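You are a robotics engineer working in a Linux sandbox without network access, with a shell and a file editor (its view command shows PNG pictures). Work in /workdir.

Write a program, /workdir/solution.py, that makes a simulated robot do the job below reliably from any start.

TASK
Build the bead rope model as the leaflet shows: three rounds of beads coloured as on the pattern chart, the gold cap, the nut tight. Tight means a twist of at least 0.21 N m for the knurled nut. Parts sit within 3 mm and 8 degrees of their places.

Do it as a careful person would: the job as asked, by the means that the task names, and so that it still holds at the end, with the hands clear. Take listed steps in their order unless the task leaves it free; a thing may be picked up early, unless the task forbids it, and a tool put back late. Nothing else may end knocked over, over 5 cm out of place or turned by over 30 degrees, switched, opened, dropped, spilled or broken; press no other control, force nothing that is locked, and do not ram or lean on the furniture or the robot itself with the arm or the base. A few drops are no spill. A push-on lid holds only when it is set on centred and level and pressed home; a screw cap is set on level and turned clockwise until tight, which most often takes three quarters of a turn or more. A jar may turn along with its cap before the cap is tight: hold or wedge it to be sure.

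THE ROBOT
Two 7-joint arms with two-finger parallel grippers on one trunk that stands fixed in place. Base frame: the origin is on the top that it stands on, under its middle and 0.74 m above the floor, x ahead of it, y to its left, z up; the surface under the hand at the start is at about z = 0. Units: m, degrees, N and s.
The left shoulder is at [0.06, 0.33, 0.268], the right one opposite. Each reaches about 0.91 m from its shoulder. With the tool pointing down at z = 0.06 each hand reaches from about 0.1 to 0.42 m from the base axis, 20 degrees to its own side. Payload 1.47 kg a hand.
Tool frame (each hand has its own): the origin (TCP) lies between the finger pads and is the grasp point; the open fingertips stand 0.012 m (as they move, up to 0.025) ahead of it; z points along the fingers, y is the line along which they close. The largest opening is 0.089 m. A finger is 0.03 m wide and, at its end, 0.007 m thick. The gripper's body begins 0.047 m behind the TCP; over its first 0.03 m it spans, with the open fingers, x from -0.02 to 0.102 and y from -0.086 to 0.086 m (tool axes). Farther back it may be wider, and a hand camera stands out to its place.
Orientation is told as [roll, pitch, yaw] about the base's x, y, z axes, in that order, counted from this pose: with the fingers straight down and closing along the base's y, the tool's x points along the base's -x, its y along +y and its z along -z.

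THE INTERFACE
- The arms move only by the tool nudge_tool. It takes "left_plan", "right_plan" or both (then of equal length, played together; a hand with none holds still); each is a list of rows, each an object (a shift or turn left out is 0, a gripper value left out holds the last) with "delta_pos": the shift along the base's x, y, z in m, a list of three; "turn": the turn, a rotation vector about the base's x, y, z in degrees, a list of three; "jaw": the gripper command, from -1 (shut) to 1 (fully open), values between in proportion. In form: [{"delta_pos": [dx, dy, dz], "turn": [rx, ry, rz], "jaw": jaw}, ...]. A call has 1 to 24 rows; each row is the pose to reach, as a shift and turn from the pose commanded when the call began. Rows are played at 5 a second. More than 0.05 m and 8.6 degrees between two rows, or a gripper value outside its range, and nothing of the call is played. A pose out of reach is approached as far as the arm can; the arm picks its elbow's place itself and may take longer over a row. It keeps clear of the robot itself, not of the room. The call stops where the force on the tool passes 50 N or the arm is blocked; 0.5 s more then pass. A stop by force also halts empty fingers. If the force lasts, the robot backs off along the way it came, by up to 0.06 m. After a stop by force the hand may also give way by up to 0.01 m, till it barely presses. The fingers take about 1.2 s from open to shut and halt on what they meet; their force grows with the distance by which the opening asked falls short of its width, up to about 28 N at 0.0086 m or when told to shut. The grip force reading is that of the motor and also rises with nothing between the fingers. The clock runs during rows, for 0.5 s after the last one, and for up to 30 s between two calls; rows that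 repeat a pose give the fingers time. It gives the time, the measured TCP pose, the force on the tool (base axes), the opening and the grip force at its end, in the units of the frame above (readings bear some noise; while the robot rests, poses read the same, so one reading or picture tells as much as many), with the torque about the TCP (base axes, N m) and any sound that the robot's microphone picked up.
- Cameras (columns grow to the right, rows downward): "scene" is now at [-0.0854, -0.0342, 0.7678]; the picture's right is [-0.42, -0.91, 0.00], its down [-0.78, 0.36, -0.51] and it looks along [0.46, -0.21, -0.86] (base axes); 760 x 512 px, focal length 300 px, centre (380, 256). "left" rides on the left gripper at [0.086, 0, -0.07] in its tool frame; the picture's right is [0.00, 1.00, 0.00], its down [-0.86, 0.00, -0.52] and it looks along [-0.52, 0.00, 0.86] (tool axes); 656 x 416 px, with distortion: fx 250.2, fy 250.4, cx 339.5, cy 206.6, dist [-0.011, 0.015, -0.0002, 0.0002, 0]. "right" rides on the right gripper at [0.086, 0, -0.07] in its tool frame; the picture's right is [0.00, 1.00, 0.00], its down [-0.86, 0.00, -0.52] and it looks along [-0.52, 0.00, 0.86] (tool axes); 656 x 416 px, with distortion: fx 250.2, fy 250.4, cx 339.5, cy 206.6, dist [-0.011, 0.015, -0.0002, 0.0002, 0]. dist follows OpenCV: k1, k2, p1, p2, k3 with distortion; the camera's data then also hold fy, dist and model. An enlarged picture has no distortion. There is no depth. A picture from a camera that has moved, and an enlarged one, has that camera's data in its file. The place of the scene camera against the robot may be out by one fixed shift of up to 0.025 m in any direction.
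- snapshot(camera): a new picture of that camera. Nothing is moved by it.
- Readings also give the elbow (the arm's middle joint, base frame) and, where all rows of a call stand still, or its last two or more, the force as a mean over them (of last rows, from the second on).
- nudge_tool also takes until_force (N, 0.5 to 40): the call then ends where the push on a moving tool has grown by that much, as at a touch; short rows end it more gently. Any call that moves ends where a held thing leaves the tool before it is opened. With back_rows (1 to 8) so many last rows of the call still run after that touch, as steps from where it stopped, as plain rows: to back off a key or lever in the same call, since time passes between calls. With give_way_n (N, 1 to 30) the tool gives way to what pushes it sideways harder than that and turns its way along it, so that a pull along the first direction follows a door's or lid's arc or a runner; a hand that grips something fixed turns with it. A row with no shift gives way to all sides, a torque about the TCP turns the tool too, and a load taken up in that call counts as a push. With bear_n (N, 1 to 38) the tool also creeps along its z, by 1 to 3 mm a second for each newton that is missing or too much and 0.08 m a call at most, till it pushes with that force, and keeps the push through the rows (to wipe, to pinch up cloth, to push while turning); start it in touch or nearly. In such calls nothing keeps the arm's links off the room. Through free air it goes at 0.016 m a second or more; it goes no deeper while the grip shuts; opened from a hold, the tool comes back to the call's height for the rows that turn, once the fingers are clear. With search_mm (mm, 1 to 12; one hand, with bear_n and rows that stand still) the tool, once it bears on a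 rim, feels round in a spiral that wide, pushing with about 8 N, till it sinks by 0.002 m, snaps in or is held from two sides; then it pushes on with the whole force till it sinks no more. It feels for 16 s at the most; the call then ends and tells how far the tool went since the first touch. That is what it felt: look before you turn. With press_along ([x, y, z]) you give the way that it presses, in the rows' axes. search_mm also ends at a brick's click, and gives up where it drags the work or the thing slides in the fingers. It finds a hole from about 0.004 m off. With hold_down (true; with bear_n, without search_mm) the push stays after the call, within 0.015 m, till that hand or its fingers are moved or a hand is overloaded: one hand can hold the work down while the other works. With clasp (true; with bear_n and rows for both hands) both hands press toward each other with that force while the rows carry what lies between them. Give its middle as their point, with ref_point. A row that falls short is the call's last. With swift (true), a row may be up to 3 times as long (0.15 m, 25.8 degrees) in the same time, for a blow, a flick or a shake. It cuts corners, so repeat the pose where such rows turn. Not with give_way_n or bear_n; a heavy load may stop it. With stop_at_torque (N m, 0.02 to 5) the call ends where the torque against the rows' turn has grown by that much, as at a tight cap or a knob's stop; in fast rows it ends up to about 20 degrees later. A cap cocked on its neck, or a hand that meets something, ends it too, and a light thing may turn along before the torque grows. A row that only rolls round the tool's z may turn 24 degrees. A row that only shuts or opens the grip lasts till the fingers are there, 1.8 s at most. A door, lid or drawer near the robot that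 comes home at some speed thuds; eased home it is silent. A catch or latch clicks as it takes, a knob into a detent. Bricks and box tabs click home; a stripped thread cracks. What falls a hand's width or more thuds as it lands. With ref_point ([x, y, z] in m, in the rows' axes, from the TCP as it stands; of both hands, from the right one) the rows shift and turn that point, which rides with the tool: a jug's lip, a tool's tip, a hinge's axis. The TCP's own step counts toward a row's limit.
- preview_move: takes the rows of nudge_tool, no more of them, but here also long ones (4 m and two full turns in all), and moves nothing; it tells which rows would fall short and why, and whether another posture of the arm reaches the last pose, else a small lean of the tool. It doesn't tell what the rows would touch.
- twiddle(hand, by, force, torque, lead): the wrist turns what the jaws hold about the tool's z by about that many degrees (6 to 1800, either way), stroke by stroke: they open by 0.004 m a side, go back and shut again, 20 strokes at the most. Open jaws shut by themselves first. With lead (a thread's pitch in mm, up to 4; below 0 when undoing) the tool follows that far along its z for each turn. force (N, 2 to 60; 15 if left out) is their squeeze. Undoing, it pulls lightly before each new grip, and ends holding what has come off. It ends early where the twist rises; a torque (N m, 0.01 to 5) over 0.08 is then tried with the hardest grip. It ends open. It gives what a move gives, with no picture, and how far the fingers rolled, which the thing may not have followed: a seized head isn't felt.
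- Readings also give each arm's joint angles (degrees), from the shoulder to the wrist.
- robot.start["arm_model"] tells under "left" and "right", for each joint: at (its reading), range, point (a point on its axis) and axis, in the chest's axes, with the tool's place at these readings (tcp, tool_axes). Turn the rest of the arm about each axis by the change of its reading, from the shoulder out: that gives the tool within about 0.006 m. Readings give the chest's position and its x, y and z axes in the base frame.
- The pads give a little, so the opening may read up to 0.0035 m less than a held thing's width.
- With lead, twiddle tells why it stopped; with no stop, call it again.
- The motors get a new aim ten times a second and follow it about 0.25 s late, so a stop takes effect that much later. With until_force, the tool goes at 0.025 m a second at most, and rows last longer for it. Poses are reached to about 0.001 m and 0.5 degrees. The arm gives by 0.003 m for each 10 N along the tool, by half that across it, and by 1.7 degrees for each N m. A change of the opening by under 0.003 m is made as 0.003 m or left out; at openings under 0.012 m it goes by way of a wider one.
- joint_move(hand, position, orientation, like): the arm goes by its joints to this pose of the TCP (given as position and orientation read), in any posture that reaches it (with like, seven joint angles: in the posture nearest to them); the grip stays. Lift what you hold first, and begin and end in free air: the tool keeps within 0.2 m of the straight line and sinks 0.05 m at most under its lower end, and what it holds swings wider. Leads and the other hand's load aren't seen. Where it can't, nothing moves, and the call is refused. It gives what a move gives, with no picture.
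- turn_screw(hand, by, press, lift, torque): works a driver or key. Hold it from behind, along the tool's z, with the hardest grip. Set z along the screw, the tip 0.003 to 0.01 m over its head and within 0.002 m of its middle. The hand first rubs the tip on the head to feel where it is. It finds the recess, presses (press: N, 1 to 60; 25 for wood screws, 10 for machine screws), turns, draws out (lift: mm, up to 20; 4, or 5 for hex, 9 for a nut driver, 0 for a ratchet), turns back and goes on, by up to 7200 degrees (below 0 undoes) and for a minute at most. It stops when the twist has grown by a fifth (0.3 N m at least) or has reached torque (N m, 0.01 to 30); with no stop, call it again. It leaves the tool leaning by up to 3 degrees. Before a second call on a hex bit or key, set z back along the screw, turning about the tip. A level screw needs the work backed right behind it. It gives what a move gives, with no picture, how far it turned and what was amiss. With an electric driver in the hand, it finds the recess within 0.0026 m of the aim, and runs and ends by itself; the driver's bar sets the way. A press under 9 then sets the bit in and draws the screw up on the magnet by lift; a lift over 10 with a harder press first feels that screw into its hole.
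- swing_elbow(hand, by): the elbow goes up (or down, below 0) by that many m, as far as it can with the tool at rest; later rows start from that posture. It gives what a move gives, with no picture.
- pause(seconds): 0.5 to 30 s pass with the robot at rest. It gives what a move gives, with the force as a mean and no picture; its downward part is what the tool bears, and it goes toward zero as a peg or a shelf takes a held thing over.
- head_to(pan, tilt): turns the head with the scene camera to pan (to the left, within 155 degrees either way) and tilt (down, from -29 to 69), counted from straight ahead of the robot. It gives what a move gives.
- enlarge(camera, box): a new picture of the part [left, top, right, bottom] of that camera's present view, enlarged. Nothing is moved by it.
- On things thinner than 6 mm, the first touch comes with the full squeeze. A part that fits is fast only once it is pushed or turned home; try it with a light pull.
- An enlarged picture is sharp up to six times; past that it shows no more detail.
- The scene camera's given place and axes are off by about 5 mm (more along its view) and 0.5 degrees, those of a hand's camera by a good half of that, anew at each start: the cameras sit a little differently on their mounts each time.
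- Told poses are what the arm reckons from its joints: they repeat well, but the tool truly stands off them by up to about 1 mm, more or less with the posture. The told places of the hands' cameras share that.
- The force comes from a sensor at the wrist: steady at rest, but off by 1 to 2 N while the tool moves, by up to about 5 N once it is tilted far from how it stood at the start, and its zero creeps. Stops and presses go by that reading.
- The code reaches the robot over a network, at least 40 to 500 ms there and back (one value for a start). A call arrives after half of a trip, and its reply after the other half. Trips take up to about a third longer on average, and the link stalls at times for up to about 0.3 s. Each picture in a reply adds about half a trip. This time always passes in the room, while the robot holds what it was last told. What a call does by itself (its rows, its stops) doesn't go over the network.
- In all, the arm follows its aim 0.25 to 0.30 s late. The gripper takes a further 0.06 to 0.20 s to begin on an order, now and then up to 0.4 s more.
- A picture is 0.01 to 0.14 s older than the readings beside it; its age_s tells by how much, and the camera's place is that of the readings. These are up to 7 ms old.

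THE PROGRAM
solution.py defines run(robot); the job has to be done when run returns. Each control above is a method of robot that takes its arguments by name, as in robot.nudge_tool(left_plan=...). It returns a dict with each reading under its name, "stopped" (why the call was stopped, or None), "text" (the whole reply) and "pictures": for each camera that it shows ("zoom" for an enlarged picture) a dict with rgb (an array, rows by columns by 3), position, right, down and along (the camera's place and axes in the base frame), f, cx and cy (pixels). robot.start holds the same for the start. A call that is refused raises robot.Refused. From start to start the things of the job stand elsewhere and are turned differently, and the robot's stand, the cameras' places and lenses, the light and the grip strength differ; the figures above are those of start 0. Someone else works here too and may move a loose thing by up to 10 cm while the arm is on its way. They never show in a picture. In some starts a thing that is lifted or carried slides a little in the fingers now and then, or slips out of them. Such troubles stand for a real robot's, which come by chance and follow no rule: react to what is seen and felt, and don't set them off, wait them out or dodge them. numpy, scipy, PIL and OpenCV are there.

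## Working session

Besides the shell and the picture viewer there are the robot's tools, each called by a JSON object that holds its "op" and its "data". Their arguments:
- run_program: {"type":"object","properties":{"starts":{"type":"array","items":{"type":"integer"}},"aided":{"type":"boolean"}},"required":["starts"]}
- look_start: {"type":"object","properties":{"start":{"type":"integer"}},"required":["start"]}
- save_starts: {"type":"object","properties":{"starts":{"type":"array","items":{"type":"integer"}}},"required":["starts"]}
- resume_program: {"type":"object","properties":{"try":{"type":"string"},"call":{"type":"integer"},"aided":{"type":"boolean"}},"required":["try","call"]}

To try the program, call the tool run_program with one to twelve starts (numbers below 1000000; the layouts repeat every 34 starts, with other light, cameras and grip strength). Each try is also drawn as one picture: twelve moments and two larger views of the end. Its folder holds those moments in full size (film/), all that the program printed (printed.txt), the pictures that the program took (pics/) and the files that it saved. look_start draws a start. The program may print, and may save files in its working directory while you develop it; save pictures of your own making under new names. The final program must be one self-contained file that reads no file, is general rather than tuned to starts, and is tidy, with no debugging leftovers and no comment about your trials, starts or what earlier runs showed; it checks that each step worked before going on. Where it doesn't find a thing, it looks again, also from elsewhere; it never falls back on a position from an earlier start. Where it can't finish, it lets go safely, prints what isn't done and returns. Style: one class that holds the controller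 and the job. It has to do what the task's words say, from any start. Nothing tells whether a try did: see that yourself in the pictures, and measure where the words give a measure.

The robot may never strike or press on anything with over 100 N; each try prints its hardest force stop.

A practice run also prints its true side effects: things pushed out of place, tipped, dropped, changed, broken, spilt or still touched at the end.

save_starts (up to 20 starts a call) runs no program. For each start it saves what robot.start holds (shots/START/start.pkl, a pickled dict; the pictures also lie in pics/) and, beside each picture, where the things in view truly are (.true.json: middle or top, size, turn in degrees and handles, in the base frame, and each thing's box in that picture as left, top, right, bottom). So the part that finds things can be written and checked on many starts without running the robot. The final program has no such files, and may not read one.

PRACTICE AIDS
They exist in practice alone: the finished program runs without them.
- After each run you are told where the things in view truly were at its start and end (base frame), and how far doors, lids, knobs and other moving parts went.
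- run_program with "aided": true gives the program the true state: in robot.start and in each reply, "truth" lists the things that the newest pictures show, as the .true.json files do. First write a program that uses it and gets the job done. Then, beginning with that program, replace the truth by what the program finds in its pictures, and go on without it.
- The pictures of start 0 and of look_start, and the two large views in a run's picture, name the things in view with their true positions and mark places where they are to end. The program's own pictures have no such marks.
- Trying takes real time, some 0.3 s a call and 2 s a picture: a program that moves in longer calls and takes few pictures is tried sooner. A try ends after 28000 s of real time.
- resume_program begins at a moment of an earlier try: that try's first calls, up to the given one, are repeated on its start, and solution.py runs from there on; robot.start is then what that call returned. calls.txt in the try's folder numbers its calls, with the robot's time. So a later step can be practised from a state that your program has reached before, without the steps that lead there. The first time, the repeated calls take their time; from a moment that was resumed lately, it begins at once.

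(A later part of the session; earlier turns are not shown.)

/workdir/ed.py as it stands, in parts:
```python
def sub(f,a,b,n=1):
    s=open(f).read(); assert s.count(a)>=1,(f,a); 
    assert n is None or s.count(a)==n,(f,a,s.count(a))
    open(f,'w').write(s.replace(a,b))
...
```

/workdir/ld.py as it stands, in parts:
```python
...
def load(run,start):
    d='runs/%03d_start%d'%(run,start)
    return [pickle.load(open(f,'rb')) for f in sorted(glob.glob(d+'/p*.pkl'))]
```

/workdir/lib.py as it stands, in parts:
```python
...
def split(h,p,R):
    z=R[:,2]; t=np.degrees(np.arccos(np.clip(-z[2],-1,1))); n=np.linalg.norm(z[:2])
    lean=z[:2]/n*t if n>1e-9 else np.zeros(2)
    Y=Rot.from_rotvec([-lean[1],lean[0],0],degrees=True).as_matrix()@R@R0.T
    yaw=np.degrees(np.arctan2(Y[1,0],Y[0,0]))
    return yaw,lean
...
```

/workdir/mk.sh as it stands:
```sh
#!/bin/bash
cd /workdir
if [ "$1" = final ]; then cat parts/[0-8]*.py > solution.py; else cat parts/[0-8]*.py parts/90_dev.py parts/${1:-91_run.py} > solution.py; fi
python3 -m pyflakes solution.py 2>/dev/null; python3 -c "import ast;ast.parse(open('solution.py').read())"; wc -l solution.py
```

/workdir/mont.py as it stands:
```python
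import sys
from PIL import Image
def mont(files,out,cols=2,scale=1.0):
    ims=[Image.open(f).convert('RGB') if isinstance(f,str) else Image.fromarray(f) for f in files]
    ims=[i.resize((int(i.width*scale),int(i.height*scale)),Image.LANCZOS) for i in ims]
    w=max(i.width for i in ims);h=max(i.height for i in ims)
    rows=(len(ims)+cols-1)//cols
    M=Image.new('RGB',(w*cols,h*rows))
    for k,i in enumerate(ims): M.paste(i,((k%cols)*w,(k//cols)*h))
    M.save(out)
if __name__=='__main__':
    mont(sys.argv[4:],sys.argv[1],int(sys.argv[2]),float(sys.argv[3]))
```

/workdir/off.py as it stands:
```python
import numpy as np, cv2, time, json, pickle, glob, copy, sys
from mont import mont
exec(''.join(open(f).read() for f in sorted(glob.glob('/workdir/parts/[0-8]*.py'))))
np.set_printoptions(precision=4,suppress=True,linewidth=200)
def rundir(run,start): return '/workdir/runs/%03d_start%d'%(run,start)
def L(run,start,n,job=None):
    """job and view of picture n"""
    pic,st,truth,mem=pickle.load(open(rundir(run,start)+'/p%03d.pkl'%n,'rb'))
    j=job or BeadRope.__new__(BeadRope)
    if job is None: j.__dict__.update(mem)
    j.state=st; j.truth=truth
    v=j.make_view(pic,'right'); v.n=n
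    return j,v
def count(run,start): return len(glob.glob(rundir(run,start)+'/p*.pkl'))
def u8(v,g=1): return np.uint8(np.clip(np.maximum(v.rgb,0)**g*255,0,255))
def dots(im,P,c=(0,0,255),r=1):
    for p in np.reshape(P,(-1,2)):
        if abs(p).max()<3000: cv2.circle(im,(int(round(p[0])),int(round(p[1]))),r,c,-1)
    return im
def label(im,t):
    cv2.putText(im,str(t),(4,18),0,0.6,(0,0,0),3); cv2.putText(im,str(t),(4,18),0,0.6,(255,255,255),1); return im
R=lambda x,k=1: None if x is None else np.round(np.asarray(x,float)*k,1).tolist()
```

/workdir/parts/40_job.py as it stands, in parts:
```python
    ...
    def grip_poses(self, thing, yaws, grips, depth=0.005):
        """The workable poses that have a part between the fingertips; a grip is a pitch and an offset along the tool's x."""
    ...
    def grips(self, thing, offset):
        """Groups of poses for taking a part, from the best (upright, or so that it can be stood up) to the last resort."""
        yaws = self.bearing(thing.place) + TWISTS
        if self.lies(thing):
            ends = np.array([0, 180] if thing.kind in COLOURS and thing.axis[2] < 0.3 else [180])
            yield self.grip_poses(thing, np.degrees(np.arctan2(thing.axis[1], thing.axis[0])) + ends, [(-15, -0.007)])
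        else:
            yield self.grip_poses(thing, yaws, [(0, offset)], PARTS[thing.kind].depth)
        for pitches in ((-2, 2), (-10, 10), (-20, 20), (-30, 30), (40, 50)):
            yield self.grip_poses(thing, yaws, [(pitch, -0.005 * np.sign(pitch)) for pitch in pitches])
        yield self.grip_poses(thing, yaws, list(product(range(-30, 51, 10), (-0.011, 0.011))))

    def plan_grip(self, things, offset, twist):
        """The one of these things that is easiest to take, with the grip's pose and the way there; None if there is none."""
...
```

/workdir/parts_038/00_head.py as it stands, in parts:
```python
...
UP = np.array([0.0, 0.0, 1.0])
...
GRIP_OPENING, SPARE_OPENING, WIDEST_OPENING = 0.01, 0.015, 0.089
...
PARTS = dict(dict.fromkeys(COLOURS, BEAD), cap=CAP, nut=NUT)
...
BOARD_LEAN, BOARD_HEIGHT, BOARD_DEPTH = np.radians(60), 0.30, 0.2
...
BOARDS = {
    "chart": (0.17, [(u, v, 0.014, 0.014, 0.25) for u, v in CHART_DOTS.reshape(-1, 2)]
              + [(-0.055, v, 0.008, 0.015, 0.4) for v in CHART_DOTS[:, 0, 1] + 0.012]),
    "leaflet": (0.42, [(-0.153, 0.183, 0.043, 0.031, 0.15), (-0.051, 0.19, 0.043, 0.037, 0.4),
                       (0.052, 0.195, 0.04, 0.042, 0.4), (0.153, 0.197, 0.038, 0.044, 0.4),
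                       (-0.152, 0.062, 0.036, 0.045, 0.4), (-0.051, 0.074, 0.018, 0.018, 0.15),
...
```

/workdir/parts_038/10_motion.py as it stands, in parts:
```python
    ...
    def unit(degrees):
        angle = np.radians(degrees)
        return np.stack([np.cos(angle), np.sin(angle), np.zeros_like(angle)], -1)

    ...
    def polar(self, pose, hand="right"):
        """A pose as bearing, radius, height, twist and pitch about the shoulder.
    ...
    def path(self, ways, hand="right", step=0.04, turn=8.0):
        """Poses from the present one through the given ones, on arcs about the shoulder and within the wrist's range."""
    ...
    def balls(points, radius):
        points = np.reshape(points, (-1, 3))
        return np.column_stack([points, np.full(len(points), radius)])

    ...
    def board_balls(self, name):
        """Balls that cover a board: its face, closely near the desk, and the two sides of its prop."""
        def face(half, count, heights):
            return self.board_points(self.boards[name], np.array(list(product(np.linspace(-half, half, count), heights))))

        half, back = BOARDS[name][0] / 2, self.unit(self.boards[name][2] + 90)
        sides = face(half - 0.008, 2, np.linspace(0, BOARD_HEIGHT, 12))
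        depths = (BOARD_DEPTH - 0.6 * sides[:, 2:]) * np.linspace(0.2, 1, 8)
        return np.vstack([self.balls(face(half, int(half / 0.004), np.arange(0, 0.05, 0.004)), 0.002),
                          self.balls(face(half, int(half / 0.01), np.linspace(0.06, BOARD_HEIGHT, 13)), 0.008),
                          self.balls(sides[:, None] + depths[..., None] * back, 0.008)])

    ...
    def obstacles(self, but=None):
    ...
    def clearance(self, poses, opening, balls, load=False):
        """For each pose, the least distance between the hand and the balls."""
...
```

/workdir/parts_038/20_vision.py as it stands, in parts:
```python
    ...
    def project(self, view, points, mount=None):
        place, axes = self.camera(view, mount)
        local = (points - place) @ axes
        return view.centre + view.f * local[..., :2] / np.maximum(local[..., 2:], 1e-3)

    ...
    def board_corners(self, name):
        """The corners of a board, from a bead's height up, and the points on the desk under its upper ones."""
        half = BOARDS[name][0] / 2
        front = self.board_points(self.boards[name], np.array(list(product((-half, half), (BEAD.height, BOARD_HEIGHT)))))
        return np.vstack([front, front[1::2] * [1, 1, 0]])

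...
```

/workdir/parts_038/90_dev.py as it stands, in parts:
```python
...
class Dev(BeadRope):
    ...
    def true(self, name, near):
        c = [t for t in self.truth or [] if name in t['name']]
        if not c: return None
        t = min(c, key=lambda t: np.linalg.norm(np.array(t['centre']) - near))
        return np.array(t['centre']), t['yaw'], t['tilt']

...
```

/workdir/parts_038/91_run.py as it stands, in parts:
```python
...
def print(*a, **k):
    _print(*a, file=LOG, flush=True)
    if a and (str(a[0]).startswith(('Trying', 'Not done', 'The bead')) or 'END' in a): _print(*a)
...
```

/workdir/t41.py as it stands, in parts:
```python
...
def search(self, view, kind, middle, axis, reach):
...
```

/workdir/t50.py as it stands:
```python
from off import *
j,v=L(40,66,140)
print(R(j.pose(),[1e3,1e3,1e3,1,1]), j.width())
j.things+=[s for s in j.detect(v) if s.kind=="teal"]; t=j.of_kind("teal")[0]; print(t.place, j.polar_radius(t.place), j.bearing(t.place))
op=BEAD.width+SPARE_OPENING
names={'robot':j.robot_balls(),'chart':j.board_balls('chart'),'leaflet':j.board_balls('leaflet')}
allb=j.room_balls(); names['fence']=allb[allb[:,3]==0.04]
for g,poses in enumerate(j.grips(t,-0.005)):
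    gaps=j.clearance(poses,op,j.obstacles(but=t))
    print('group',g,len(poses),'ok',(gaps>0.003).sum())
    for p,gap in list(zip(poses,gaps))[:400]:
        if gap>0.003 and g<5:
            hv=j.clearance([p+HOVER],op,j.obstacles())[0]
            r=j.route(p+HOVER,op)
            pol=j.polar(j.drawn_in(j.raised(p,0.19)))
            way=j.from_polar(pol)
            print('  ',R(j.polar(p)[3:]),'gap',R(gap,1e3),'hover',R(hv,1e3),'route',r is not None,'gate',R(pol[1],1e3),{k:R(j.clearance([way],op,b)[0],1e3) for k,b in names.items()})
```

```bash
cd /workdir && cat >> t50.py <<'E'
for g,poses in enumerate(j.grips(t,-0.005)):
    if g in (0,2,4):
        for p in poses[::2 if g==0 else 3]:
            print(g,R(j.polar(p)[3:]),{k:R(j.clearance([p],op,b)[0],1e3) for k,b in names.items() if k!='robot'})
S=1800; im=np.full((800,1000,3),255,np.uint8)
px=lambda p:(int((0.05-p[1])*S+20),int((0.95-p[0])*S+20))
for b in sorted(j.obstacles().tolist(),key=lambda b:b[2]):
    c=int(200*min(b[2],0.3)/0.3)
    cv2.circle(im,px(b),max(1,int(b[3]*S)),(c,0,200-c),1)
cv2.imwrite('v/b.png',im)
E
rm -f v/a.png v/b.png; python3 t50.py | tail -55; python3 - <<'E'
import sys; sys.path.insert(0,'/workdir')
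from off import *
from PIL import Image
ims=[]
for n in (135,136,137,138,139,140):
    j,v=L(40,66,n); im=u8(v,0.8).copy()
    for name in j.boards:
        b=j.board_balls(name); dots(im,j.project(v,b[-192:,:3]),(255,0,0),1)
    ims.append(label(im,n))
mont(ims,'v/a.png',2,1)
E
```

```text
group 4 42 ok 0
group 5 24 ok 0
group 6 308 ok 0
0 [20.2, 0.0] {'chart': -8.0, 'leaflet': -6.6, 'fence': 25.0}
0 [40.3, 0.0] {'chart': -8.0, 'leaflet': 3.4, 'fence': 25.0}
0 [60.4, 0.0] {'chart': -8.0, 'leaflet': 18.4, 'fence': 25.0}
0 [80.4, 0.0] {'chart': -8.0, 'leaflet': 25.0, 'fence': 25.0}
0 [100.4, 0.0] {'chart': -8.0, 'leaflet': 23.4, 'fence': 25.0}
0 [120.4, 0.0] {'chart': -8.0, 'leaflet': 10.1, 'fence': 25.0}
0 [140.3, 0.0] {'chart': -8.0, 'leaflet': -0.7, 'fence': 25.0}
0 [160.2, 0.0] {'chart': -8.0, 'leaflet': -4.8, 'fence': 25.0}
0 [180.0, 0.0] {'chart': -8.0, 'leaflet': -8.0, 'fence': 25.0}
0 [199.8, 0.0] {'chart': -8.0, 'leaflet': -8.0, 'fence': 25.0}
0 [219.7, 0.0] {'chart': -8.0, 'leaflet': -4.1, 'fence': 25.0}
0 [239.6, 0.0] {'chart': -8.0, 'leaflet': -8.0, 'fence': 25.0}
0 [259.6, 0.0] {'chart': -7.4, 'leaflet': -8.0, 'fence': 25.0}
0 [279.6, 0.0] {'chart': -8.0, 'leaflet': -8.0, 'fence': 25.0}
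0 [299.6, 0.0] {'chart': 5.2, 'leaflet': 0.2, 'fence': 25.0}
0 [319.7, 0.0] {'chart': 14.0, 'leaflet': -0.7, 'fence': 25.0}
2 [20.0, -10.0] {'chart': -8.0, 'leaflet': -6.7, 'fence': 25.0}
2 [30.1, 10.0] {'chart': -8.0, 'leaflet': -8.0, 'fence': 25.0}
2 [49.9, -10.0] {'chart': -8.0, 'leaflet': 9.3, 'fence': 25.0}
2 [60.1, 10.0] {'chart': -8.0, 'leaflet': 6.8, 'fence': 25.0}
2 [79.9, -10.0] {'chart': -8.0, 'leaflet': 19.5, 'fence': 25.0}
2 [90.1, 10.0] {'chart': -3.9, 'leaflet': 9.4, 'fence': 25.0}
2 [109.9, -10.0] {'chart': -8.0, 'leaflet': 25.0, 'fence': 25.0}
2 [120.1, 10.0] {'chart': -8.0, 'leaflet': -6.7, 'fence': 25.0}
2 [139.9, -10.0] {'chart': -8.0, 'leaflet': 6.2, 'fence': 25.0}
2 [150.1, 10.0] {'chart': -8.0, 'leaflet': -7.7, 'fence': 25.0}
2 [170.0, -10.0] {'chart': -8.0, 'leaflet': -8.0, 'fence': 25.0}
2 [180.0, 10.0] {'chart': -8.0, 'leaflet': -8.0, 'fence': 25.0}
2 [200.0, -10.0] {'chart': -8.0, 'leaflet': -8.0, 'fence': 25.0}
2 [209.9, 10.0] {'chart': -8.0, 'leaflet': 0.8, 'fence': 25.0}
2 [230.1, -10.0] {'chart': -8.0, 'leaflet': -8.0, 'fence': 25.0}
2 [239.9, 10.0] {'chart': -8.0, 'leaflet': -8.0, 'fence': 25.0}
2 [260.1, -10.0] {'chart': -7.4, 'leaflet': -8.0, 'fence': 25.0}
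2 [269.9, 10.0] {'chart': -8.0, 'leaflet': -8.0, 'fence': 25.0}
2 [290.1, -10.0] {'chart': 11.6, 'leaflet': -8.0, 'fence': 25.0}
2 [299.9, 10.0] {'chart': -8.0, 'leaflet': 11.1, 'fence': 25.0}
2 [320.1, -10.0] {'chart': 23.1, 'leaflet': -5.1, 'fence': 25.0}
2 [329.9, 10.0] {'chart': -7.1, 'leaflet': 6.4, 'fence': 25.0}
4 [20.2, -30.0] {'chart': 2.5, 'leaflet': 6.1, 'fence': 25.0}
4 [50.4, -30.0] {'chart': -8.0, 'leaflet': 16.7, 'fence': 25.0}
4 [69.5, 30.0] {'chart': 4.5, 'leaflet': -8.0, 'fence': 25.0}
4 [90.5, -30.0] {'chart': -8.0, 'leaflet': 25.0, 'fence': 25.0}
4 [99.5, 30.0] {'chart': 14.9, 'leaflet': -8.0, 'fence': 25.0}
4 [119.6, 30.0] {'chart': 2.3, 'leaflet': -8.0, 'fence': 25.0}
4 [149.7, 30.0] {'chart': -4.4, 'leaflet': -8.0, 'fence': 25.0}
4 [180.0, 30.0] {'chart': -3.4, 'leaflet': -7.9, 'fence': 25.0}
4 [210.3, 30.0] {'chart': -4.6, 'leaflet': 10.1, 'fence': 25.0}
4 [240.4, 30.0] {'chart': -8.0, 'leaflet': 9.8, 'fence': 25.0}
4 [259.5, -30.0] {'chart': 10.6, 'leaflet': -8.0, 'fence': 25.0}
4 [270.5, 30.0] {'chart': -8.0, 'leaflet': 9.1, 'fence': 25.0}
4 [289.5, -30.0] {'chart': 25.0, 'leaflet': -8.0, 'fence': 25.0}
4 [309.6, -30.0] {'chart': 25.0, 'leaflet': -8.0, 'fence': 25.0}
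```

View /workdir/v/a.png

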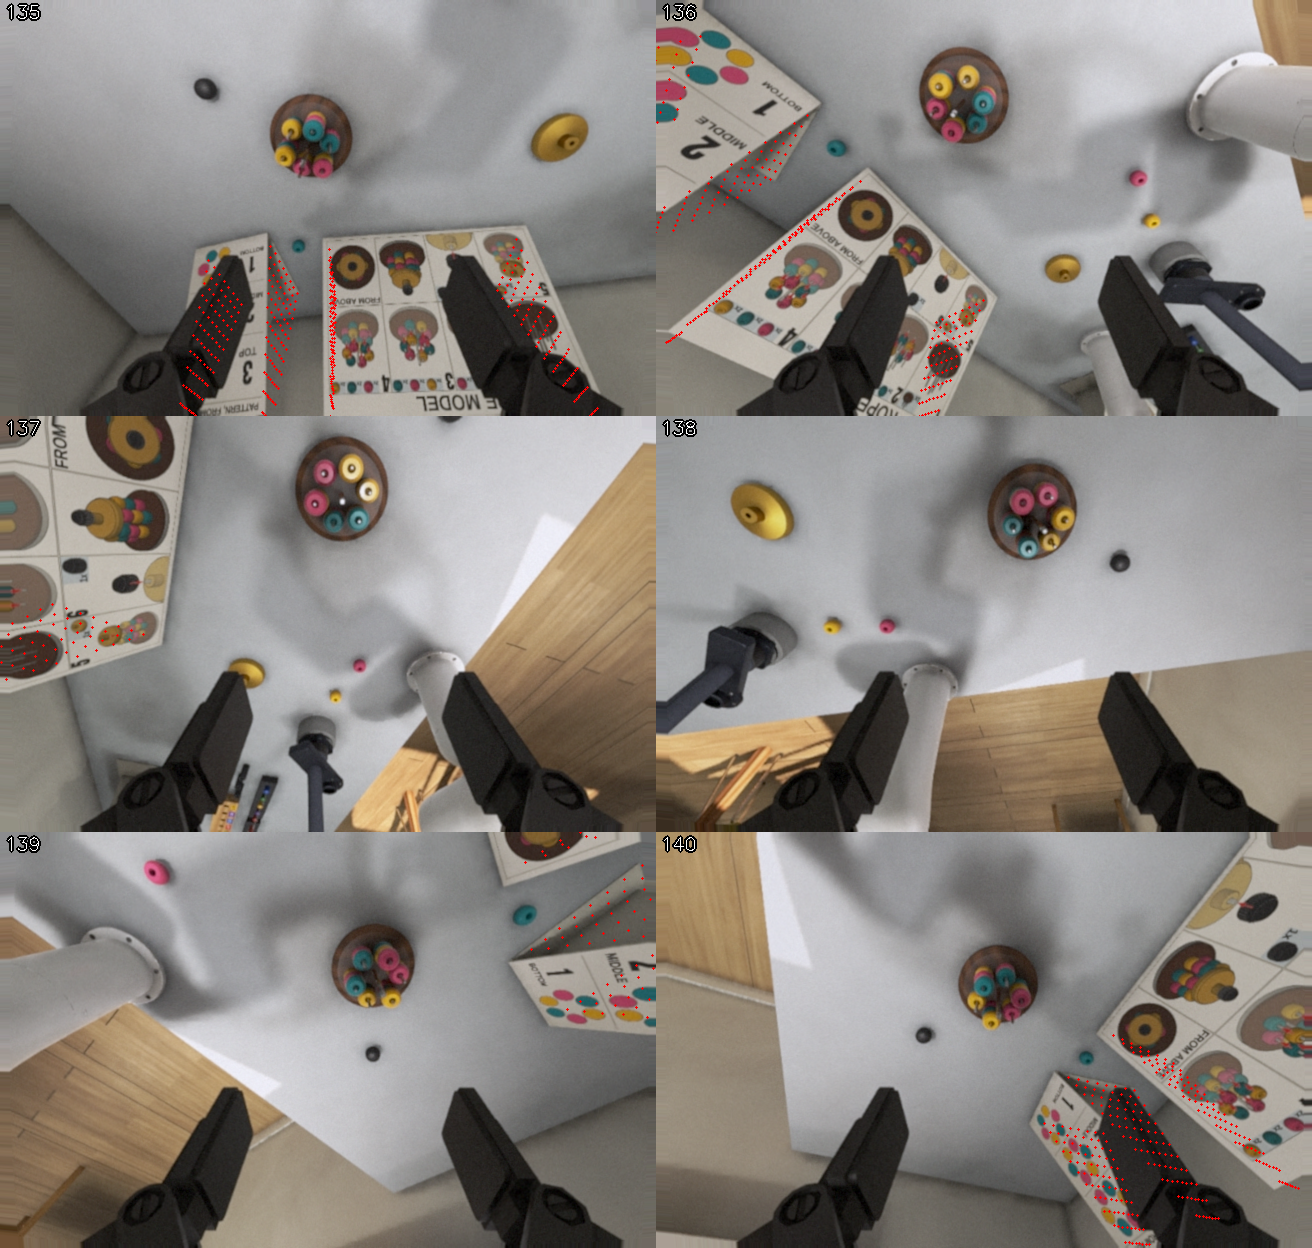

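View /workdir/v/b.png

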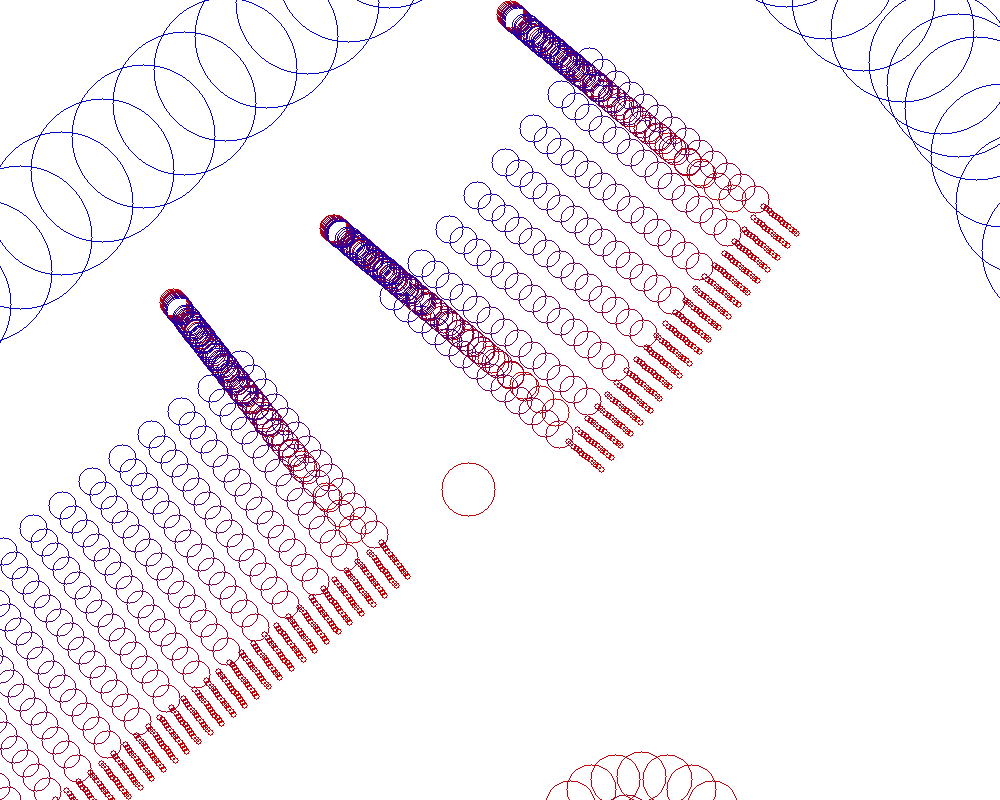

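```bash
cd /workdir && cat ed.py; ls shots | tr '\n' ' '; python3 - <<'E'
import glob,re,json
d={}
for f in sorted(glob.glob('runs/*/end.mem')):
    s=int(re.search(r'start(\d+)',f).group(1)); d.setdefault(s%34,[]).append(f.split('/')[1])
print({k:v[-1] for k,v in sorted(d.items())})
print([k for k in range(34) if k not in d])
j=json.load(open(glob.glob('shots/*/pics/*scene.true.json')[0])); print(type(j), [t['name'] for t in (j if isinstance(j,list) else j.get('things',[]))])
E
```

```text
def sub(f,a,b,n=1):
    s=open(f).read(); assert s.count(a)>=1,(f,a); 
    assert n is None or s.count(a)==n,(f,a,s.count(a))
    open(f,'w').write(s.replace(a,b))
H='parts/00_head.py'; M='parts/10_motion.py'; V='parts/20_vision.py'; F='parts/25_fit.py'; P='parts/30_map.py'; J='parts/40_job.py'
0 1 10 11 12 13 14 15 16 17 18 19 2 3 4 5 6 7 8 9 {0: '033_start102', 1: '037_start103', 2: '033_start104', 3: '036_start105', 4: '033_start106', 5: '036_start107', 6: '033_start108', 7: '036_start109', 8: '033_start110', 9: '037_start111', 10: '033_start112', 11: '037_start113', 12: '033_start114', 13: '038_start115', 14: '033_start116', 15: '038_start117', 16: '033_start118', 17: '029_start51', 18: '033_start120', 19: '030_start53', 20: '038_start54', 21: '038_start55', 22: '038_start56', 23: '038_start57', 24: '038_start58', 25: '038_start59', 26: '038_start60', 27: '038_start61', 28: '038_start62', 29: '038_start63', 32: '040_start66'}
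[30, 31, 33]
<class 'dict'> ['pin stand', 'pink model bead', 'yellow model bead', 'teal model bead', 'pink model bead', 'yellow model bead', 'teal model bead', 'teal model bead', 'pink model bead', 'yellow model bead', 'teal model bead', 'pink model bead', 'yellow model bead', 'yellow model bead', 'teal model bead', 'pink model bead']
```

```bash
cd /workdir && nproc && cat > t51.py <<'E'
# offline: for every layout and every part, the first grip group that is free, with the boards' poses jittered
from off import *
import re, multiprocessing as mp
d={}
for f in sorted(glob.glob('runs/*/end.mem')):
    r,s=map(int,re.search(r'(\d+)_start(\d+)',f).groups())
    if r>=29: d[s%34]=(r,s)
def job(k):
    r,s=d[k]
    for n in range(14,60):
        mem=pickle.load(open(rundir(r,s)+'/p%03d.pkl'%n,'rb'))[3]
        if mem.get('plan') is not None and len(mem['things'])>=19: break
    j,v=L(r,s,n); j.grip_marks=[]; j.tried_yaws=[]; j.held=None
    rng=np.random.default_rng(k); boards=copy.deepcopy(j.boards); things=list(j.things); out=[]
    for t in things:
        res=[]
        for rep in range(5):
            j.boards={a:b+rng.normal(0,1,3)*[0.002,0.002,0.7]*(rep>0) for a,b in boards.items()}
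            for g,(least,poses) in enumerate(zip([0.003]*6+[0],j.grips(t,-0.005))):
                gaps=j.clearance(poses,PARTS[t.kind].width+SPARE_OPENING,j.obstacles(but=t))
                if (gaps>least).any(): res.append((g,int((gaps>least).sum()),round(float(gaps.max()*1e3)))); break
            else: res.append(None)
            if rep==0 and res[0] and res[0][0]==0 and res[0][2]>10: break
        if len(res)>1: out.append((k,t.kind,R(t.place[:2],1e3),res))
    return out
if __name__=='__main__':
    with mp.Pool(4) as p:
        for o in p.imap(job,sorted(d)):
            for x in o: print(*x)
E
time python3 t51.py
```

```text
2
0 yellow [205.0, -225.1] [(2, 10, 25), (2, 10, 25), (2, 10, 25), (2, 10, 25), (2, 10, 25)]
0 yellow [151.9, -256.8] [(4, 8, 23), (4, 8, 23), (4, 8, 23), (4, 8, 23), (4, 8, 23)]
0 teal [815.3, -461.0] [(3, 10, 25), (3, 10, 25), (3, 10, 25), (3, 10, 25), (3, 10, 25)]
0 cap [343.7, -71.1] [(0, 32, 9), (0, 32, 9), (0, 32, 9), (0, 32, 9), (0, 32, 9)]
1 pink [131.5, -205.8] [(3, 13, 25), (3, 13, 25), (3, 13, 25), (3, 13, 25), (3, 13, 25)]
1 yellow [262.8, -348.9] [(2, 26, 25), (2, 26, 25), (2, 26, 25), (2, 26, 25), (2, 26, 25)]
1 cap [276.9, -76.0] [(0, 32, 9), (0, 32, 9), (0, 32, 9), (0, 32, 9), (0, 32, 9)]
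2 pink [246.0, -359.7] [(2, 18, 25), (2, 18, 25), (2, 18, 25), (2, 18, 25), (2, 18, 25)]
2 teal [565.8, -267.3] [(0, 9, 9), (0, 9, 9), (0, 9, 9), (0, 9, 9), (0, 9, 9)]
2 cap [124.7, -85.1] [(0, 26, 9), (0, 26, 9), (0, 26, 9), (0, 26, 9), (0, 26, 9)]
3 yellow [167.5, -226.0] [(3, 18, 25), (3, 18, 25), (3, 18, 25), (3, 18, 25), (3, 18, 25)]
3 teal [193.5, -341.4] [(3, 5, 25), (3, 5, 25), (3, 5, 25), (3, 5, 25), (3, 5, 25)]
3 cap [333.2, -14.5] [(0, 32, 9), (0, 32, 9), (0, 32, 9), (0, 32, 9), (0, 32, 9)]
4 pink [26.3, -191.3] [(3, 13, 25), (3, 13, 25), (3, 13, 25), (3, 13, 25), (3, 13, 25)]
4 pink [82.0, 53.6] [(2, 8, 11), (2, 8, 11), (2, 8, 11), (2, 6, 11), (2, 7, 11)]
4 cap [229.8, -143.2] [(0, 32, 9), (0, 32, 9), (0, 32, 9), (0, 32, 9), (0, 32, 9)]
4 nut [213.0, -301.3] [(3, 18, 25), (3, 18, 25), (3, 18, 25), (3, 18, 25), (3, 18, 25)]
5 cap [195.5, -69.0] [(0, 32, 9), (0, 32, 9), (0, 32, 9), (0, 32, 9), (0, 32, 9)]
6 cap [226.1, 52.1] [(0, 32, 9), (0, 32, 9), (0, 32, 9), (0, 32, 9), (0, 32, 9)]
7 pink [220.6, -295.6] [(3, 22, 25), (3, 22, 25), (3, 22, 25), (3, 22, 25), (3, 22, 25)]
7 cap [395.5, -35.5] [(0, 32, 9), (0, 32, 9), (0, 32, 9), (0, 32, 9), (0, 32, 9)]
7 nut [708.4, -607.3] [(2, 7, 25), (2, 7, 25), (2, 7, 25), (2, 7, 25), (2, 7, 25)]
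8 pink [251.9, -327.3] [(2, 22, 25), (2, 22, 25), (2, 22, 25), (2, 22, 25), (2, 22, 25)]
8 pink [827.9, -342.2] [(3, 2, 3), (3, 2, 3), (4, 5, 11), (3, 4, 7), (4, 4, 9)]
8 cap [340.2, -52.4] [(0, 32, 9), (0, 32, 9), (0, 32, 9), (0, 32, 9), (0, 32, 9)]
9 yellow [213.4, -212.3] [(2, 22, 25), (2, 22, 25), (2, 22, 25), (2, 22, 25), (2, 22, 25)]
9 cap [330.6, 45.6] [(0, 32, 9), (0, 32, 9), (0, 32, 9), (0, 32, 9), (0, 32, 9)]
10 yellow [173.2, -365.6] [(4, 8, 11), (4, 8, 11), (4, 8, 11), (4, 8, 11), (4, 8, 11)]
10 yellow [132.3, -239.9] [(4, 13, 25), (4, 13, 25), (4, 13, 25), (4, 13, 25), (4, 13, 25)]
10 teal [200.3, -314.0] [(3, 7, 16), (3, 7, 16), (3, 7, 16), (3, 7, 16), (3, 7, 16)]
10 teal [771.6, -508.5] [(2, 3, 25), (2, 3, 25), (2, 3, 25), (2, 3, 25), (2, 3, 25)]
10 cap [271.1, -123.6] [(0, 32, 9), (0, 32, 9), (0, 32, 9), (0, 32, 9), (0, 32, 9)]
11 pink [201.7, -359.0] [(3, 13, 25), (3, 13, 25), (3, 13, 25), (3, 13, 25), (3, 13, 25)]
11 pink [31.8, -76.7] [(2, 2, 10), (2, 2, 10), (2, 2, 10), (2, 2, 10), (2, 2, 10)]
11 yellow [115.5, -194.7] [(3, 13, 25), (3, 13, 25), (3, 13, 25), (3, 13, 25), (3, 13, 25)]
11 cap [332.3, -40.1] [(0, 32, 9), (0, 32, 9), (0, 32, 9), (0, 32, 9), (0, 32, 9)]
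12 yellow [215.5, -272.4] [(3, 22, 25), (3, 22, 25), (3, 22, 25), (3, 22, 25), (3, 22, 25)]
12 cap [362.0, -17.8] [(0, 32, 9), (0, 32, 9), (0, 32, 9), (0, 32, 9), (0, 32, 9)]
13 yellow [207.8, -269.6] [(3, 22, 25), (3, 22, 25), (3, 22, 25), (3, 22, 25), (3, 22, 25)]
13 yellow [99.4, -157.6] [(2, 6, 24), (2, 6, 24), (2, 6, 24), (2, 6, 24), (2, 6, 24)]
13 teal [178.2, -167.1] [(2, 26, 25), (2, 26, 25), (2, 26, 25), (2, 26, 25), (2, 26, 25)]
13 cap [292.8, -348.4] [(0, 32, 9), (0, 32, 9), (0, 32, 9), (0, 32, 9), (0, 32, 9)]
14 teal [258.0, -329.1] [(2, 26, 25), (2, 26, 25), (2, 26, 25), (2, 26, 25), (2, 26, 25)]
14 teal [150.6, -216.5] [(3, 13, 25), (3, 13, 25), (3, 13, 25), (3, 13, 25), (3, 13, 25)]
14 cap [344.9, -18.4] [(0, 32, 9), (0, 32, 9), (0, 32, 9), (0, 32, 9), (0, 32, 9)]
15 yellow [239.2, -239.9] [(2, 26, 25), (2, 26, 25), (2, 26, 25), (2, 26, 25), (2, 26, 25)]
15 cap [402.6, -20.8] [(0, 32, 9), (0, 32, 9), (0, 32, 9), (0, 32, 9), (0, 32, 9)]
16 yellow [115.0, -8.4] [(0, 3, 8), (0, 3, 8), (0, 3, 8), (0, 3, 8), (0, 3, 8)]
16 teal [778.4, -466.4] [(2, 4, 25), (2, 4, 25), (2, 4, 25), (2, 4, 25), (2, 4, 25)]
16 cap [218.5, -174.9] [(0, 32, 9), (0, 32, 9), (0, 32, 9), (0, 32, 9), (0, 32, 9)]
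17 pink [236.3, -292.7] [(2, 10, 25), (2, 10, 25), (2, 10, 25), (2, 10, 25), (2, 10, 25)]
17 pink [166.6, -185.8] [(2, 10, 25), (2, 10, 25), (2, 10, 25), (2, 10, 25), (2, 10, 25)]
17 teal [158.6, -331.8] [(4, 7, 20), (4, 7, 20), (4, 7, 20), (4, 7, 20), (4, 7, 20)]
17 teal [736.7, -536.0] [(2, 13, 25), (2, 13, 25), (2, 13, 25), (2, 13, 25), (2, 13, 25)]
17 cap [377.9, -19.7] [(0, 32, 9), (0, 32, 9), (0, 32, 9), (0, 32, 9), (0, 32, 9)]
18 yellow [199.9, -306.1] [(3, 13, 25), (3, 13, 25), (3, 13, 25), (3, 13, 25), (3, 13, 25)]
18 teal [129.4, -243.0] [(4, 6, 6), (4, 6, 6), (4, 6, 6), (4, 6, 6), (4, 6, 6)]
18 cap [338.3, -94.7] [(0, 32, 9), (0, 32, 9), (0, 32, 9), (0, 32, 9), (0, 32, 9)]
19 pink [135.9, -165.4] [(2, 10, 25), (2, 10, 25), (2, 10, 25), (2, 10, 25), (2, 10, 25)]
19 pink [58.4, -230.8] [(4, 4, 16), (4, 4, 16), (4, 4, 16), (4, 4, 16), (4, 4, 16)]
19 cap [314.3, 32.1] [(0, 27, 9), (0, 27, 9), (0, 27, 9), (0, 27, 9), (0, 27, 9)]
20 teal [565.9, -146.8] [(0, 2, 9), (0, 3, 9), (0, 2, 9), (0, 3, 9), (0, 3, 9)]
20 teal [195.7, -286.8] [(3, 13, 25), (3, 13, 25), (3, 13, 25), (3, 13, 25), (3, 13, 25)]
20 teal [117.4, -188.1] [(3, 18, 25), (3, 18, 25), (3, 18, 25), (3, 18, 25), (3, 18, 25)]
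20 cap [280.0, -51.9] [(0, 32, 9), (0, 32, 9), (0, 32, 9), (0, 32, 9), (0, 32, 9)]
21 yellow [225.0, -354.7] [(3, 22, 25), (3, 22, 25), (3, 22, 25), (3, 22, 25), (3, 22, 25)]
21 yellow [163.8, -256.5] [(4, 17, 20), (4, 17, 20), (4, 17, 20), (4, 17, 20), (4, 17, 20)]
21 teal [188.9, -203.6] [(2, 10, 25), (2, 10, 25), (2, 10, 25), (2, 10, 25), (2, 10, 25)]
21 cap [326.4, 1.7] [(0, 32, 9), (0, 32, 9), (0, 32, 9), (0, 32, 9), (0, 32, 9)]
22 pink [223.7, -243.0] [(2, 14, 25), (2, 14, 25), (2, 14, 25), (2, 14, 25), (2, 14, 25)]
22 teal [152.7, -213.7] [(3, 14, 25), (3, 14, 25), (3, 14, 25), (3, 14, 25), (3, 14, 25)]
22 cap [329.6, 35.3] [(0, 32, 9), (0, 32, 9), (0, 32, 9), (0, 32, 9), (0, 32, 9)]
22 nut [786.9, -472.6] [(3, 18, 25), (3, 18, 25), (3, 18, 25), (3, 18, 25), (3, 18, 25)]
23 pink [199.0, -327.9] [(3, 7, 25), (3, 7, 25), (3, 7, 25), (3, 7, 25), (3, 7, 25)]
23 cap [366.0, -96.9] [(0, 32, 9), (0, 32, 9), (0, 32, 9), (0, 32, 9), (0, 32, 9)]
24 pink [212.5, -208.6] [(2, 22, 25), (2, 22, 25), (2, 22, 25), (2, 22, 25), (2, 22, 25)]
24 pink [159.0, -187.6] [(3, 26, 25), (3, 26, 25), (3, 26, 25), (3, 26, 25), (3, 26, 25)]
24 yellow [101.5, -142.1] [(2, 19, 25), (2, 19, 25), (2, 19, 25), (2, 19, 25), (2, 19, 25)]
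24 teal [190.6, -322.0] [(3, 3, 25), (3, 3, 25), (3, 3, 25), (3, 3, 25), (3, 3, 25)]
24 cap [316.7, -8.7] [(0, 32, 9), (0, 32, 9), (0, 32, 9), (0, 32, 9), (0, 32, 9)]
25 pink [225.1, -330.3] [(3, 22, 25), (3, 22, 25), (3, 22, 25), (3, 22, 25), (3, 22, 25)]
25 pink [116.0, -217.2] [(4, 16, 25), (4, 16, 25), (4, 16, 25), (4, 16, 25), (4, 16, 25)]
25 yellow [759.9, -479.8] [(2, 22, 25), (2, 22, 25), (2, 22, 25), (2, 22, 25), (2, 22, 25)]
25 cap [349.9, -92.7] [(0, 32, 9), (0, 32, 9), (0, 32, 9), (0, 32, 9), (0, 32, 9)]
26 pink [171.9, -208.7] [(3, 22, 25), (3, 22, 25), (3, 22, 25), (3, 22, 25), (3, 22, 25)]
26 yellow [-0.8, -191.5] [(3, 18, 25), (3, 18, 25), (3, 18, 25), (3, 18, 25), (3, 18, 25)]
26 cap [291.0, 77.9] [(0, 32, 9), (0, 32, 9), (0, 32, 9), (0, 32, 9), (0, 32, 9)]
27 pink [238.0, -331.5] [(2, 6, 25), (2, 6, 25), (2, 6, 25), (2, 6, 25), (2, 6, 25)]
27 cap [345.5, -48.5] [(0, 32, 9), (0, 32, 9), (0, 32, 9), (0, 32, 9), (0, 32, 9)]
28 pink [158.8, -206.5] [(3, 18, 25), (3, 18, 25), (3, 18, 25), (3, 18, 25), (3, 18, 25)]
28 pink [63.6, -140.8] [(2, 12, 25), (2, 12, 25), (2, 12, 25), (2, 12, 25), (2, 12, 25)]
28 yellow [221.1, -232.3] [(2, 18, 25), (2, 18, 25), (2, 18, 25), (2, 18, 25), (2, 18, 25)]
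28 teal [58.3, -50.6] [(3, 2, 7), (3, 2, 7), (3, 2, 7), (3, 2, 7), (3, 2, 7)]
28 cap [272.8, -31.8] [(0, 32, 9), (0, 32, 9), (0, 32, 9), (0, 32, 9), (0, 32, 9)]
29 pink [88.7, -245.6] [(4, 3, 11), (4, 3, 11), (4, 3, 11), (4, 3, 11), (4, 3, 11)]
29 yellow [220.1, -282.0] [(3, 22, 25), (3, 22, 25), (3, 22, 25), (3, 22, 25), (3, 22, 25)]
29 cap [388.9, -49.1] [(0, 32, 9), (0, 32, 9), (0, 32, 9), (0, 32, 9), (0, 32, 9)]
32 pink [216.7, -218.2] [(2, 22, 25), (2, 22, 25), (2, 22, 25), (2, 22, 25), (2, 22, 25)]
32 pink [156.5, -188.3] [(3, 26, 25), (3, 26, 25), (3, 26, 25), (3, 26, 25), (3, 26, 25)]
32 teal [689.3, -199.5] [None, (1, 2, 4), (1, 1, 4), (1, 1, 5), (1, 1, 3)]
32 cap [243.7, 45.8] [(0, 32, 9), (0, 32, 9), (0, 32, 9), (0, 32, 9), (0, 32, 9)]
real	0m7.512s
user	0m13.905s
sys	0m0.399s
```

```bash
cd /workdir && cat > t52.py <<'E'
# offline: map of the grips (with a route) for an upright bead in and round the gap between the boards
from off import *
import multiprocessing as mp
j,v=L(40,66,140); j.things=[]; j.grip_marks=[]; j.held=None
mid=(j.board_corners('chart')[2]+j.board_corners('leaflet')[0]); 
c=j.boards['chart']*[1,1,0]; e=j.unit(j.boards['chart'][2]); n=j.unit(j.boards['chart'][2]+90)
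pts=[c+e*u+n*w for u in np.arange(-0.22,-0.07,0.015) for w in np.arange(-0.04,0.13,0.015)]
def real(p):
    out=[]
    for name,pose in j.boards.items():
        d=p-pose*[1,1,0]; u=abs(d@j.unit(pose[2]))-BOARDS[name][0]/2; w=d@j.unit(pose[2]+90)
        out.append(np.hypot(max(u,0),max(-w,0)))
    return min(out)
pts=[p for p in pts if real(p)>0.016]
def f(p):
    t=SimpleNamespace(kind='pink',place=p+0.012*UP,axis=UP); j.things=[t]; t0=time.time()
    r=j.plan_grip([t],0.005,180)
    return None if r is None else (r[1][4],j.clearance([r[1]],0.044,j.obstacles(but=t))[0]), time.time()-t0
with mp.Pool(2) as P: res=P.map(f,pts)
S=3400; im=np.full((1000,1000,3),255,np.uint8)
px=lambda p:(int(((p-c)@e+0.29)*S),int((0.19-(p-c)@n)*S))
for b in j.obstacles():
    if b[2]<0.02: cv2.circle(im,px(b[:3]*[1,1,0]),max(1,int(b[3]*S)),(180,180,180),1)
for p,(r,dt) in zip(pts,res):
    cv2.circle(im,px(p),8,(0,0,255) if r is None else (0,160,0) if r[1]>0.003 else (0,160,240),-1)
    if r: cv2.putText(im,'%d/%d'%(r[0],r[1]*1e3),(px(p)[0]-20,px(p)[1]+22),0,0.4,(0,0,0),1)
cv2.circle(im,px(np.array([0.689,-0.199,0])),12,(255,0,0),2)
print(len(pts),'free',sum(r is not None for r,_ in res),'slowest',max(dt for _,dt in res))
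cv2.imwrite(sys.argv[1],im[150:880,100:850])
E
python3 t52.py v/g0.png
python3 - <<'E'
import sys; sys.path.insert(0,'/workdir')
from ed import *
sub(M,"self.balls(face(half, int(half / 0.01), np.linspace(0.06, BOARD_HEIGHT, 13)), 0.008),","self.balls(face(half - 0.005, int(half / 0.01), np.linspace(0.06, BOARD_HEIGHT, 21)), 0.008),")
sub(J,"yield self.grip_poses(thing, yaws, list(product(range(-30, 51, 10), (-0.011, 0.011))))","yield self.grip_poses(thing, np.append(yaws, yaws + 5), list(product(range(-35, 51, 5), (-0.011, 0.011))))")
E
python3 t52.py v/g1.png; python3 -c "
import cv2,numpy as np
cv2.imwrite('v/a.png',np.hstack([cv2.imread('v/g0.png'),cv2.imread('v/g1.png')]))"
```

```text
77 free 55 slowest 0.26967382431030273
77 free 59 slowest 0.6996402740478516
```

View /workdir/v/a.png

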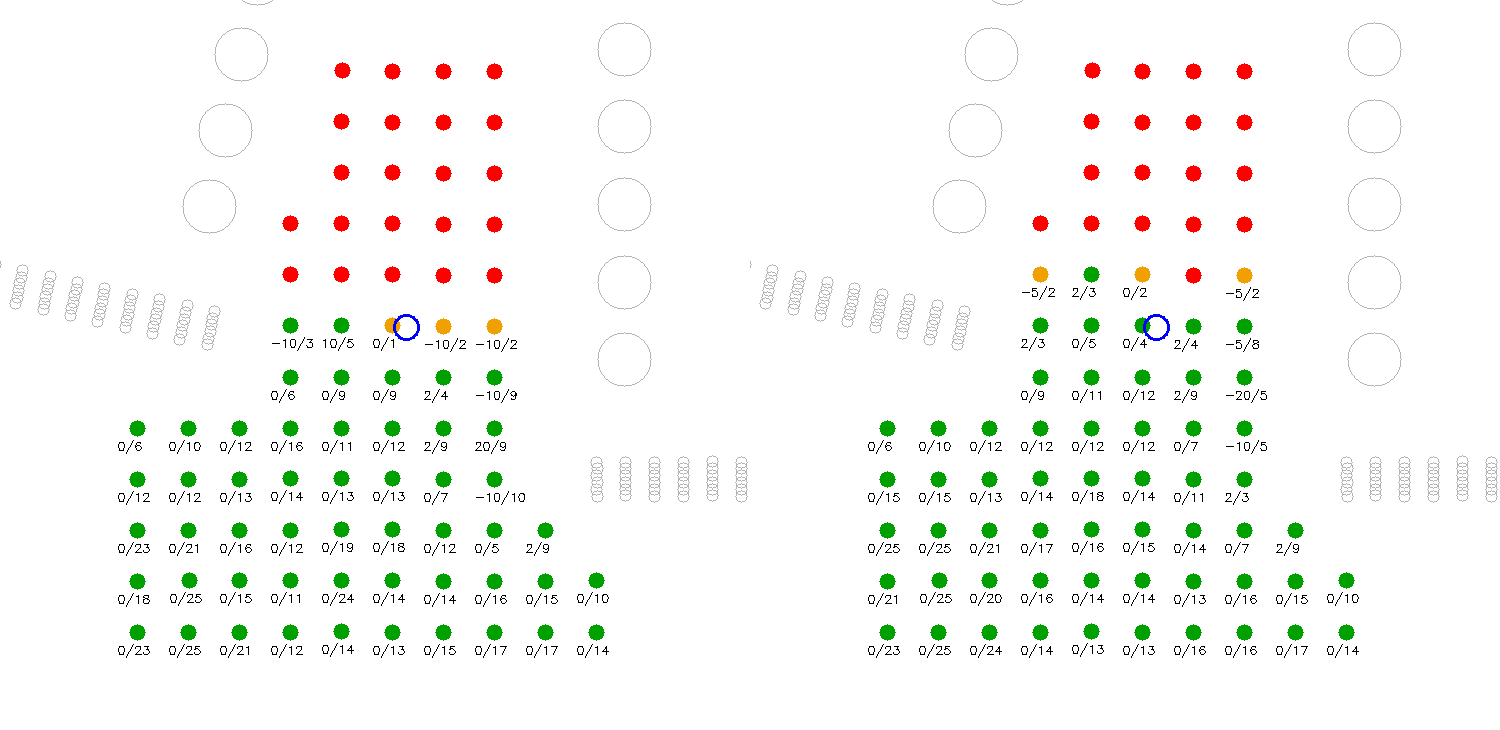

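```bash
cd /workdir && sed -i 's/for rep in range(5)/for rep in range(9)/' t51.py && python3 t51.py | grep -E "^(32 teal|8 pink \[8|20 teal \[5)|None"; ./mk.sh; python3 chk.py
```

```text
8 pink [827.9, -342.2] [(3, 2, 6), (3, 2, 8), (3, 2, 3), (3, 2, 6), (3, 2, 6), (3, 2, 3), (3, 2, 3), (3, 2, 6), (3, 2, 7)]
20 teal [565.9, -146.8] [(0, 2, 9), (0, 2, 9), (0, 2, 9), (0, 2, 9), (0, 2, 9), (0, 1, 8), (0, 2, 8), (0, 2, 9), (0, 3, 9)]
32 teal [689.3, -199.5] [(0, 1, 6), (0, 1, 4), (0, 2, 6), (1, 2, 6), (0, 1, 4), (0, 1, 4), (0, 1, 5), (0, 1, 4), (2, 1, 7)]
1725 solution.py
unused def __getattr__
unused local fh {'v'}
max len 280 [(1653, 142), (1654, 280), (1697, 163), (1699, 162), (1713, 180), (1714, 186), (1715, 131), (1717, 149), (1725, 192)]
[(1599, '                print(f"Trying again: {trouble}")'), (1627, '            print("Not done: " + ", ".join(missing))'), (1629, '            print(f"The bead rope model is built and its nut is tight: it bore {max(self.torques):.2f} N m.")'), (1639, 'import pickle, time, traceback, copy'), (1645, '    truth = None'), (1648, "        print('%6.1f' % self.state['time_s'], *a)"), (1654, "            self.log('REPLY', control, str(r.get('stopped'))[:90], r.get('sound'), '|', ' / '.join(l for l in r['text'].split('\\n') if not l.startswith(('left_', 'right_j', 'right_e', 'right_o', 'right_f', 'stopped in', 'right joints', 'chest', 'time_s', 'head', 'truth')))[:600])"), (1658, "        st = {k: v for k, v in self.state.items() if k not in ('pictures', 'arm_model', 'text', 'truth')}"), (1659, "        pickle.dump((picture, st, self.truth, self.memory()), open('p%03d.pkl' % self.n, 'wb'))"), (1663, "        c = [t for t in self.truth or [] if name in t['name']]"), (1676, "            if name in ('snapshot', 'enlarge'): self.job.truth = r.get('truth')"),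 (1690, "LOG = open('log.txt', 'w')"), (1692, 'def print(*a, **k):'), (1693, '    _print(*a, file=LOG, flush=True)'), (1694, "    if a and (str(a[0]).startswith(('Trying', 'Not done', 'The bead')) or 'END' in a): _print(*a)"), (1724, "        print('Trying CRASH', traceback.format_exc(limit=-3))"), (1725, "    pickle.dump(job.memory(), open('end.mem', 'wb')); job.log('END', int(time.time() - T0), 's real, calls', spy.count, job.filled, job.capped, job.nut_on, job.is_tight(), R(job.torques, 100))")]
```

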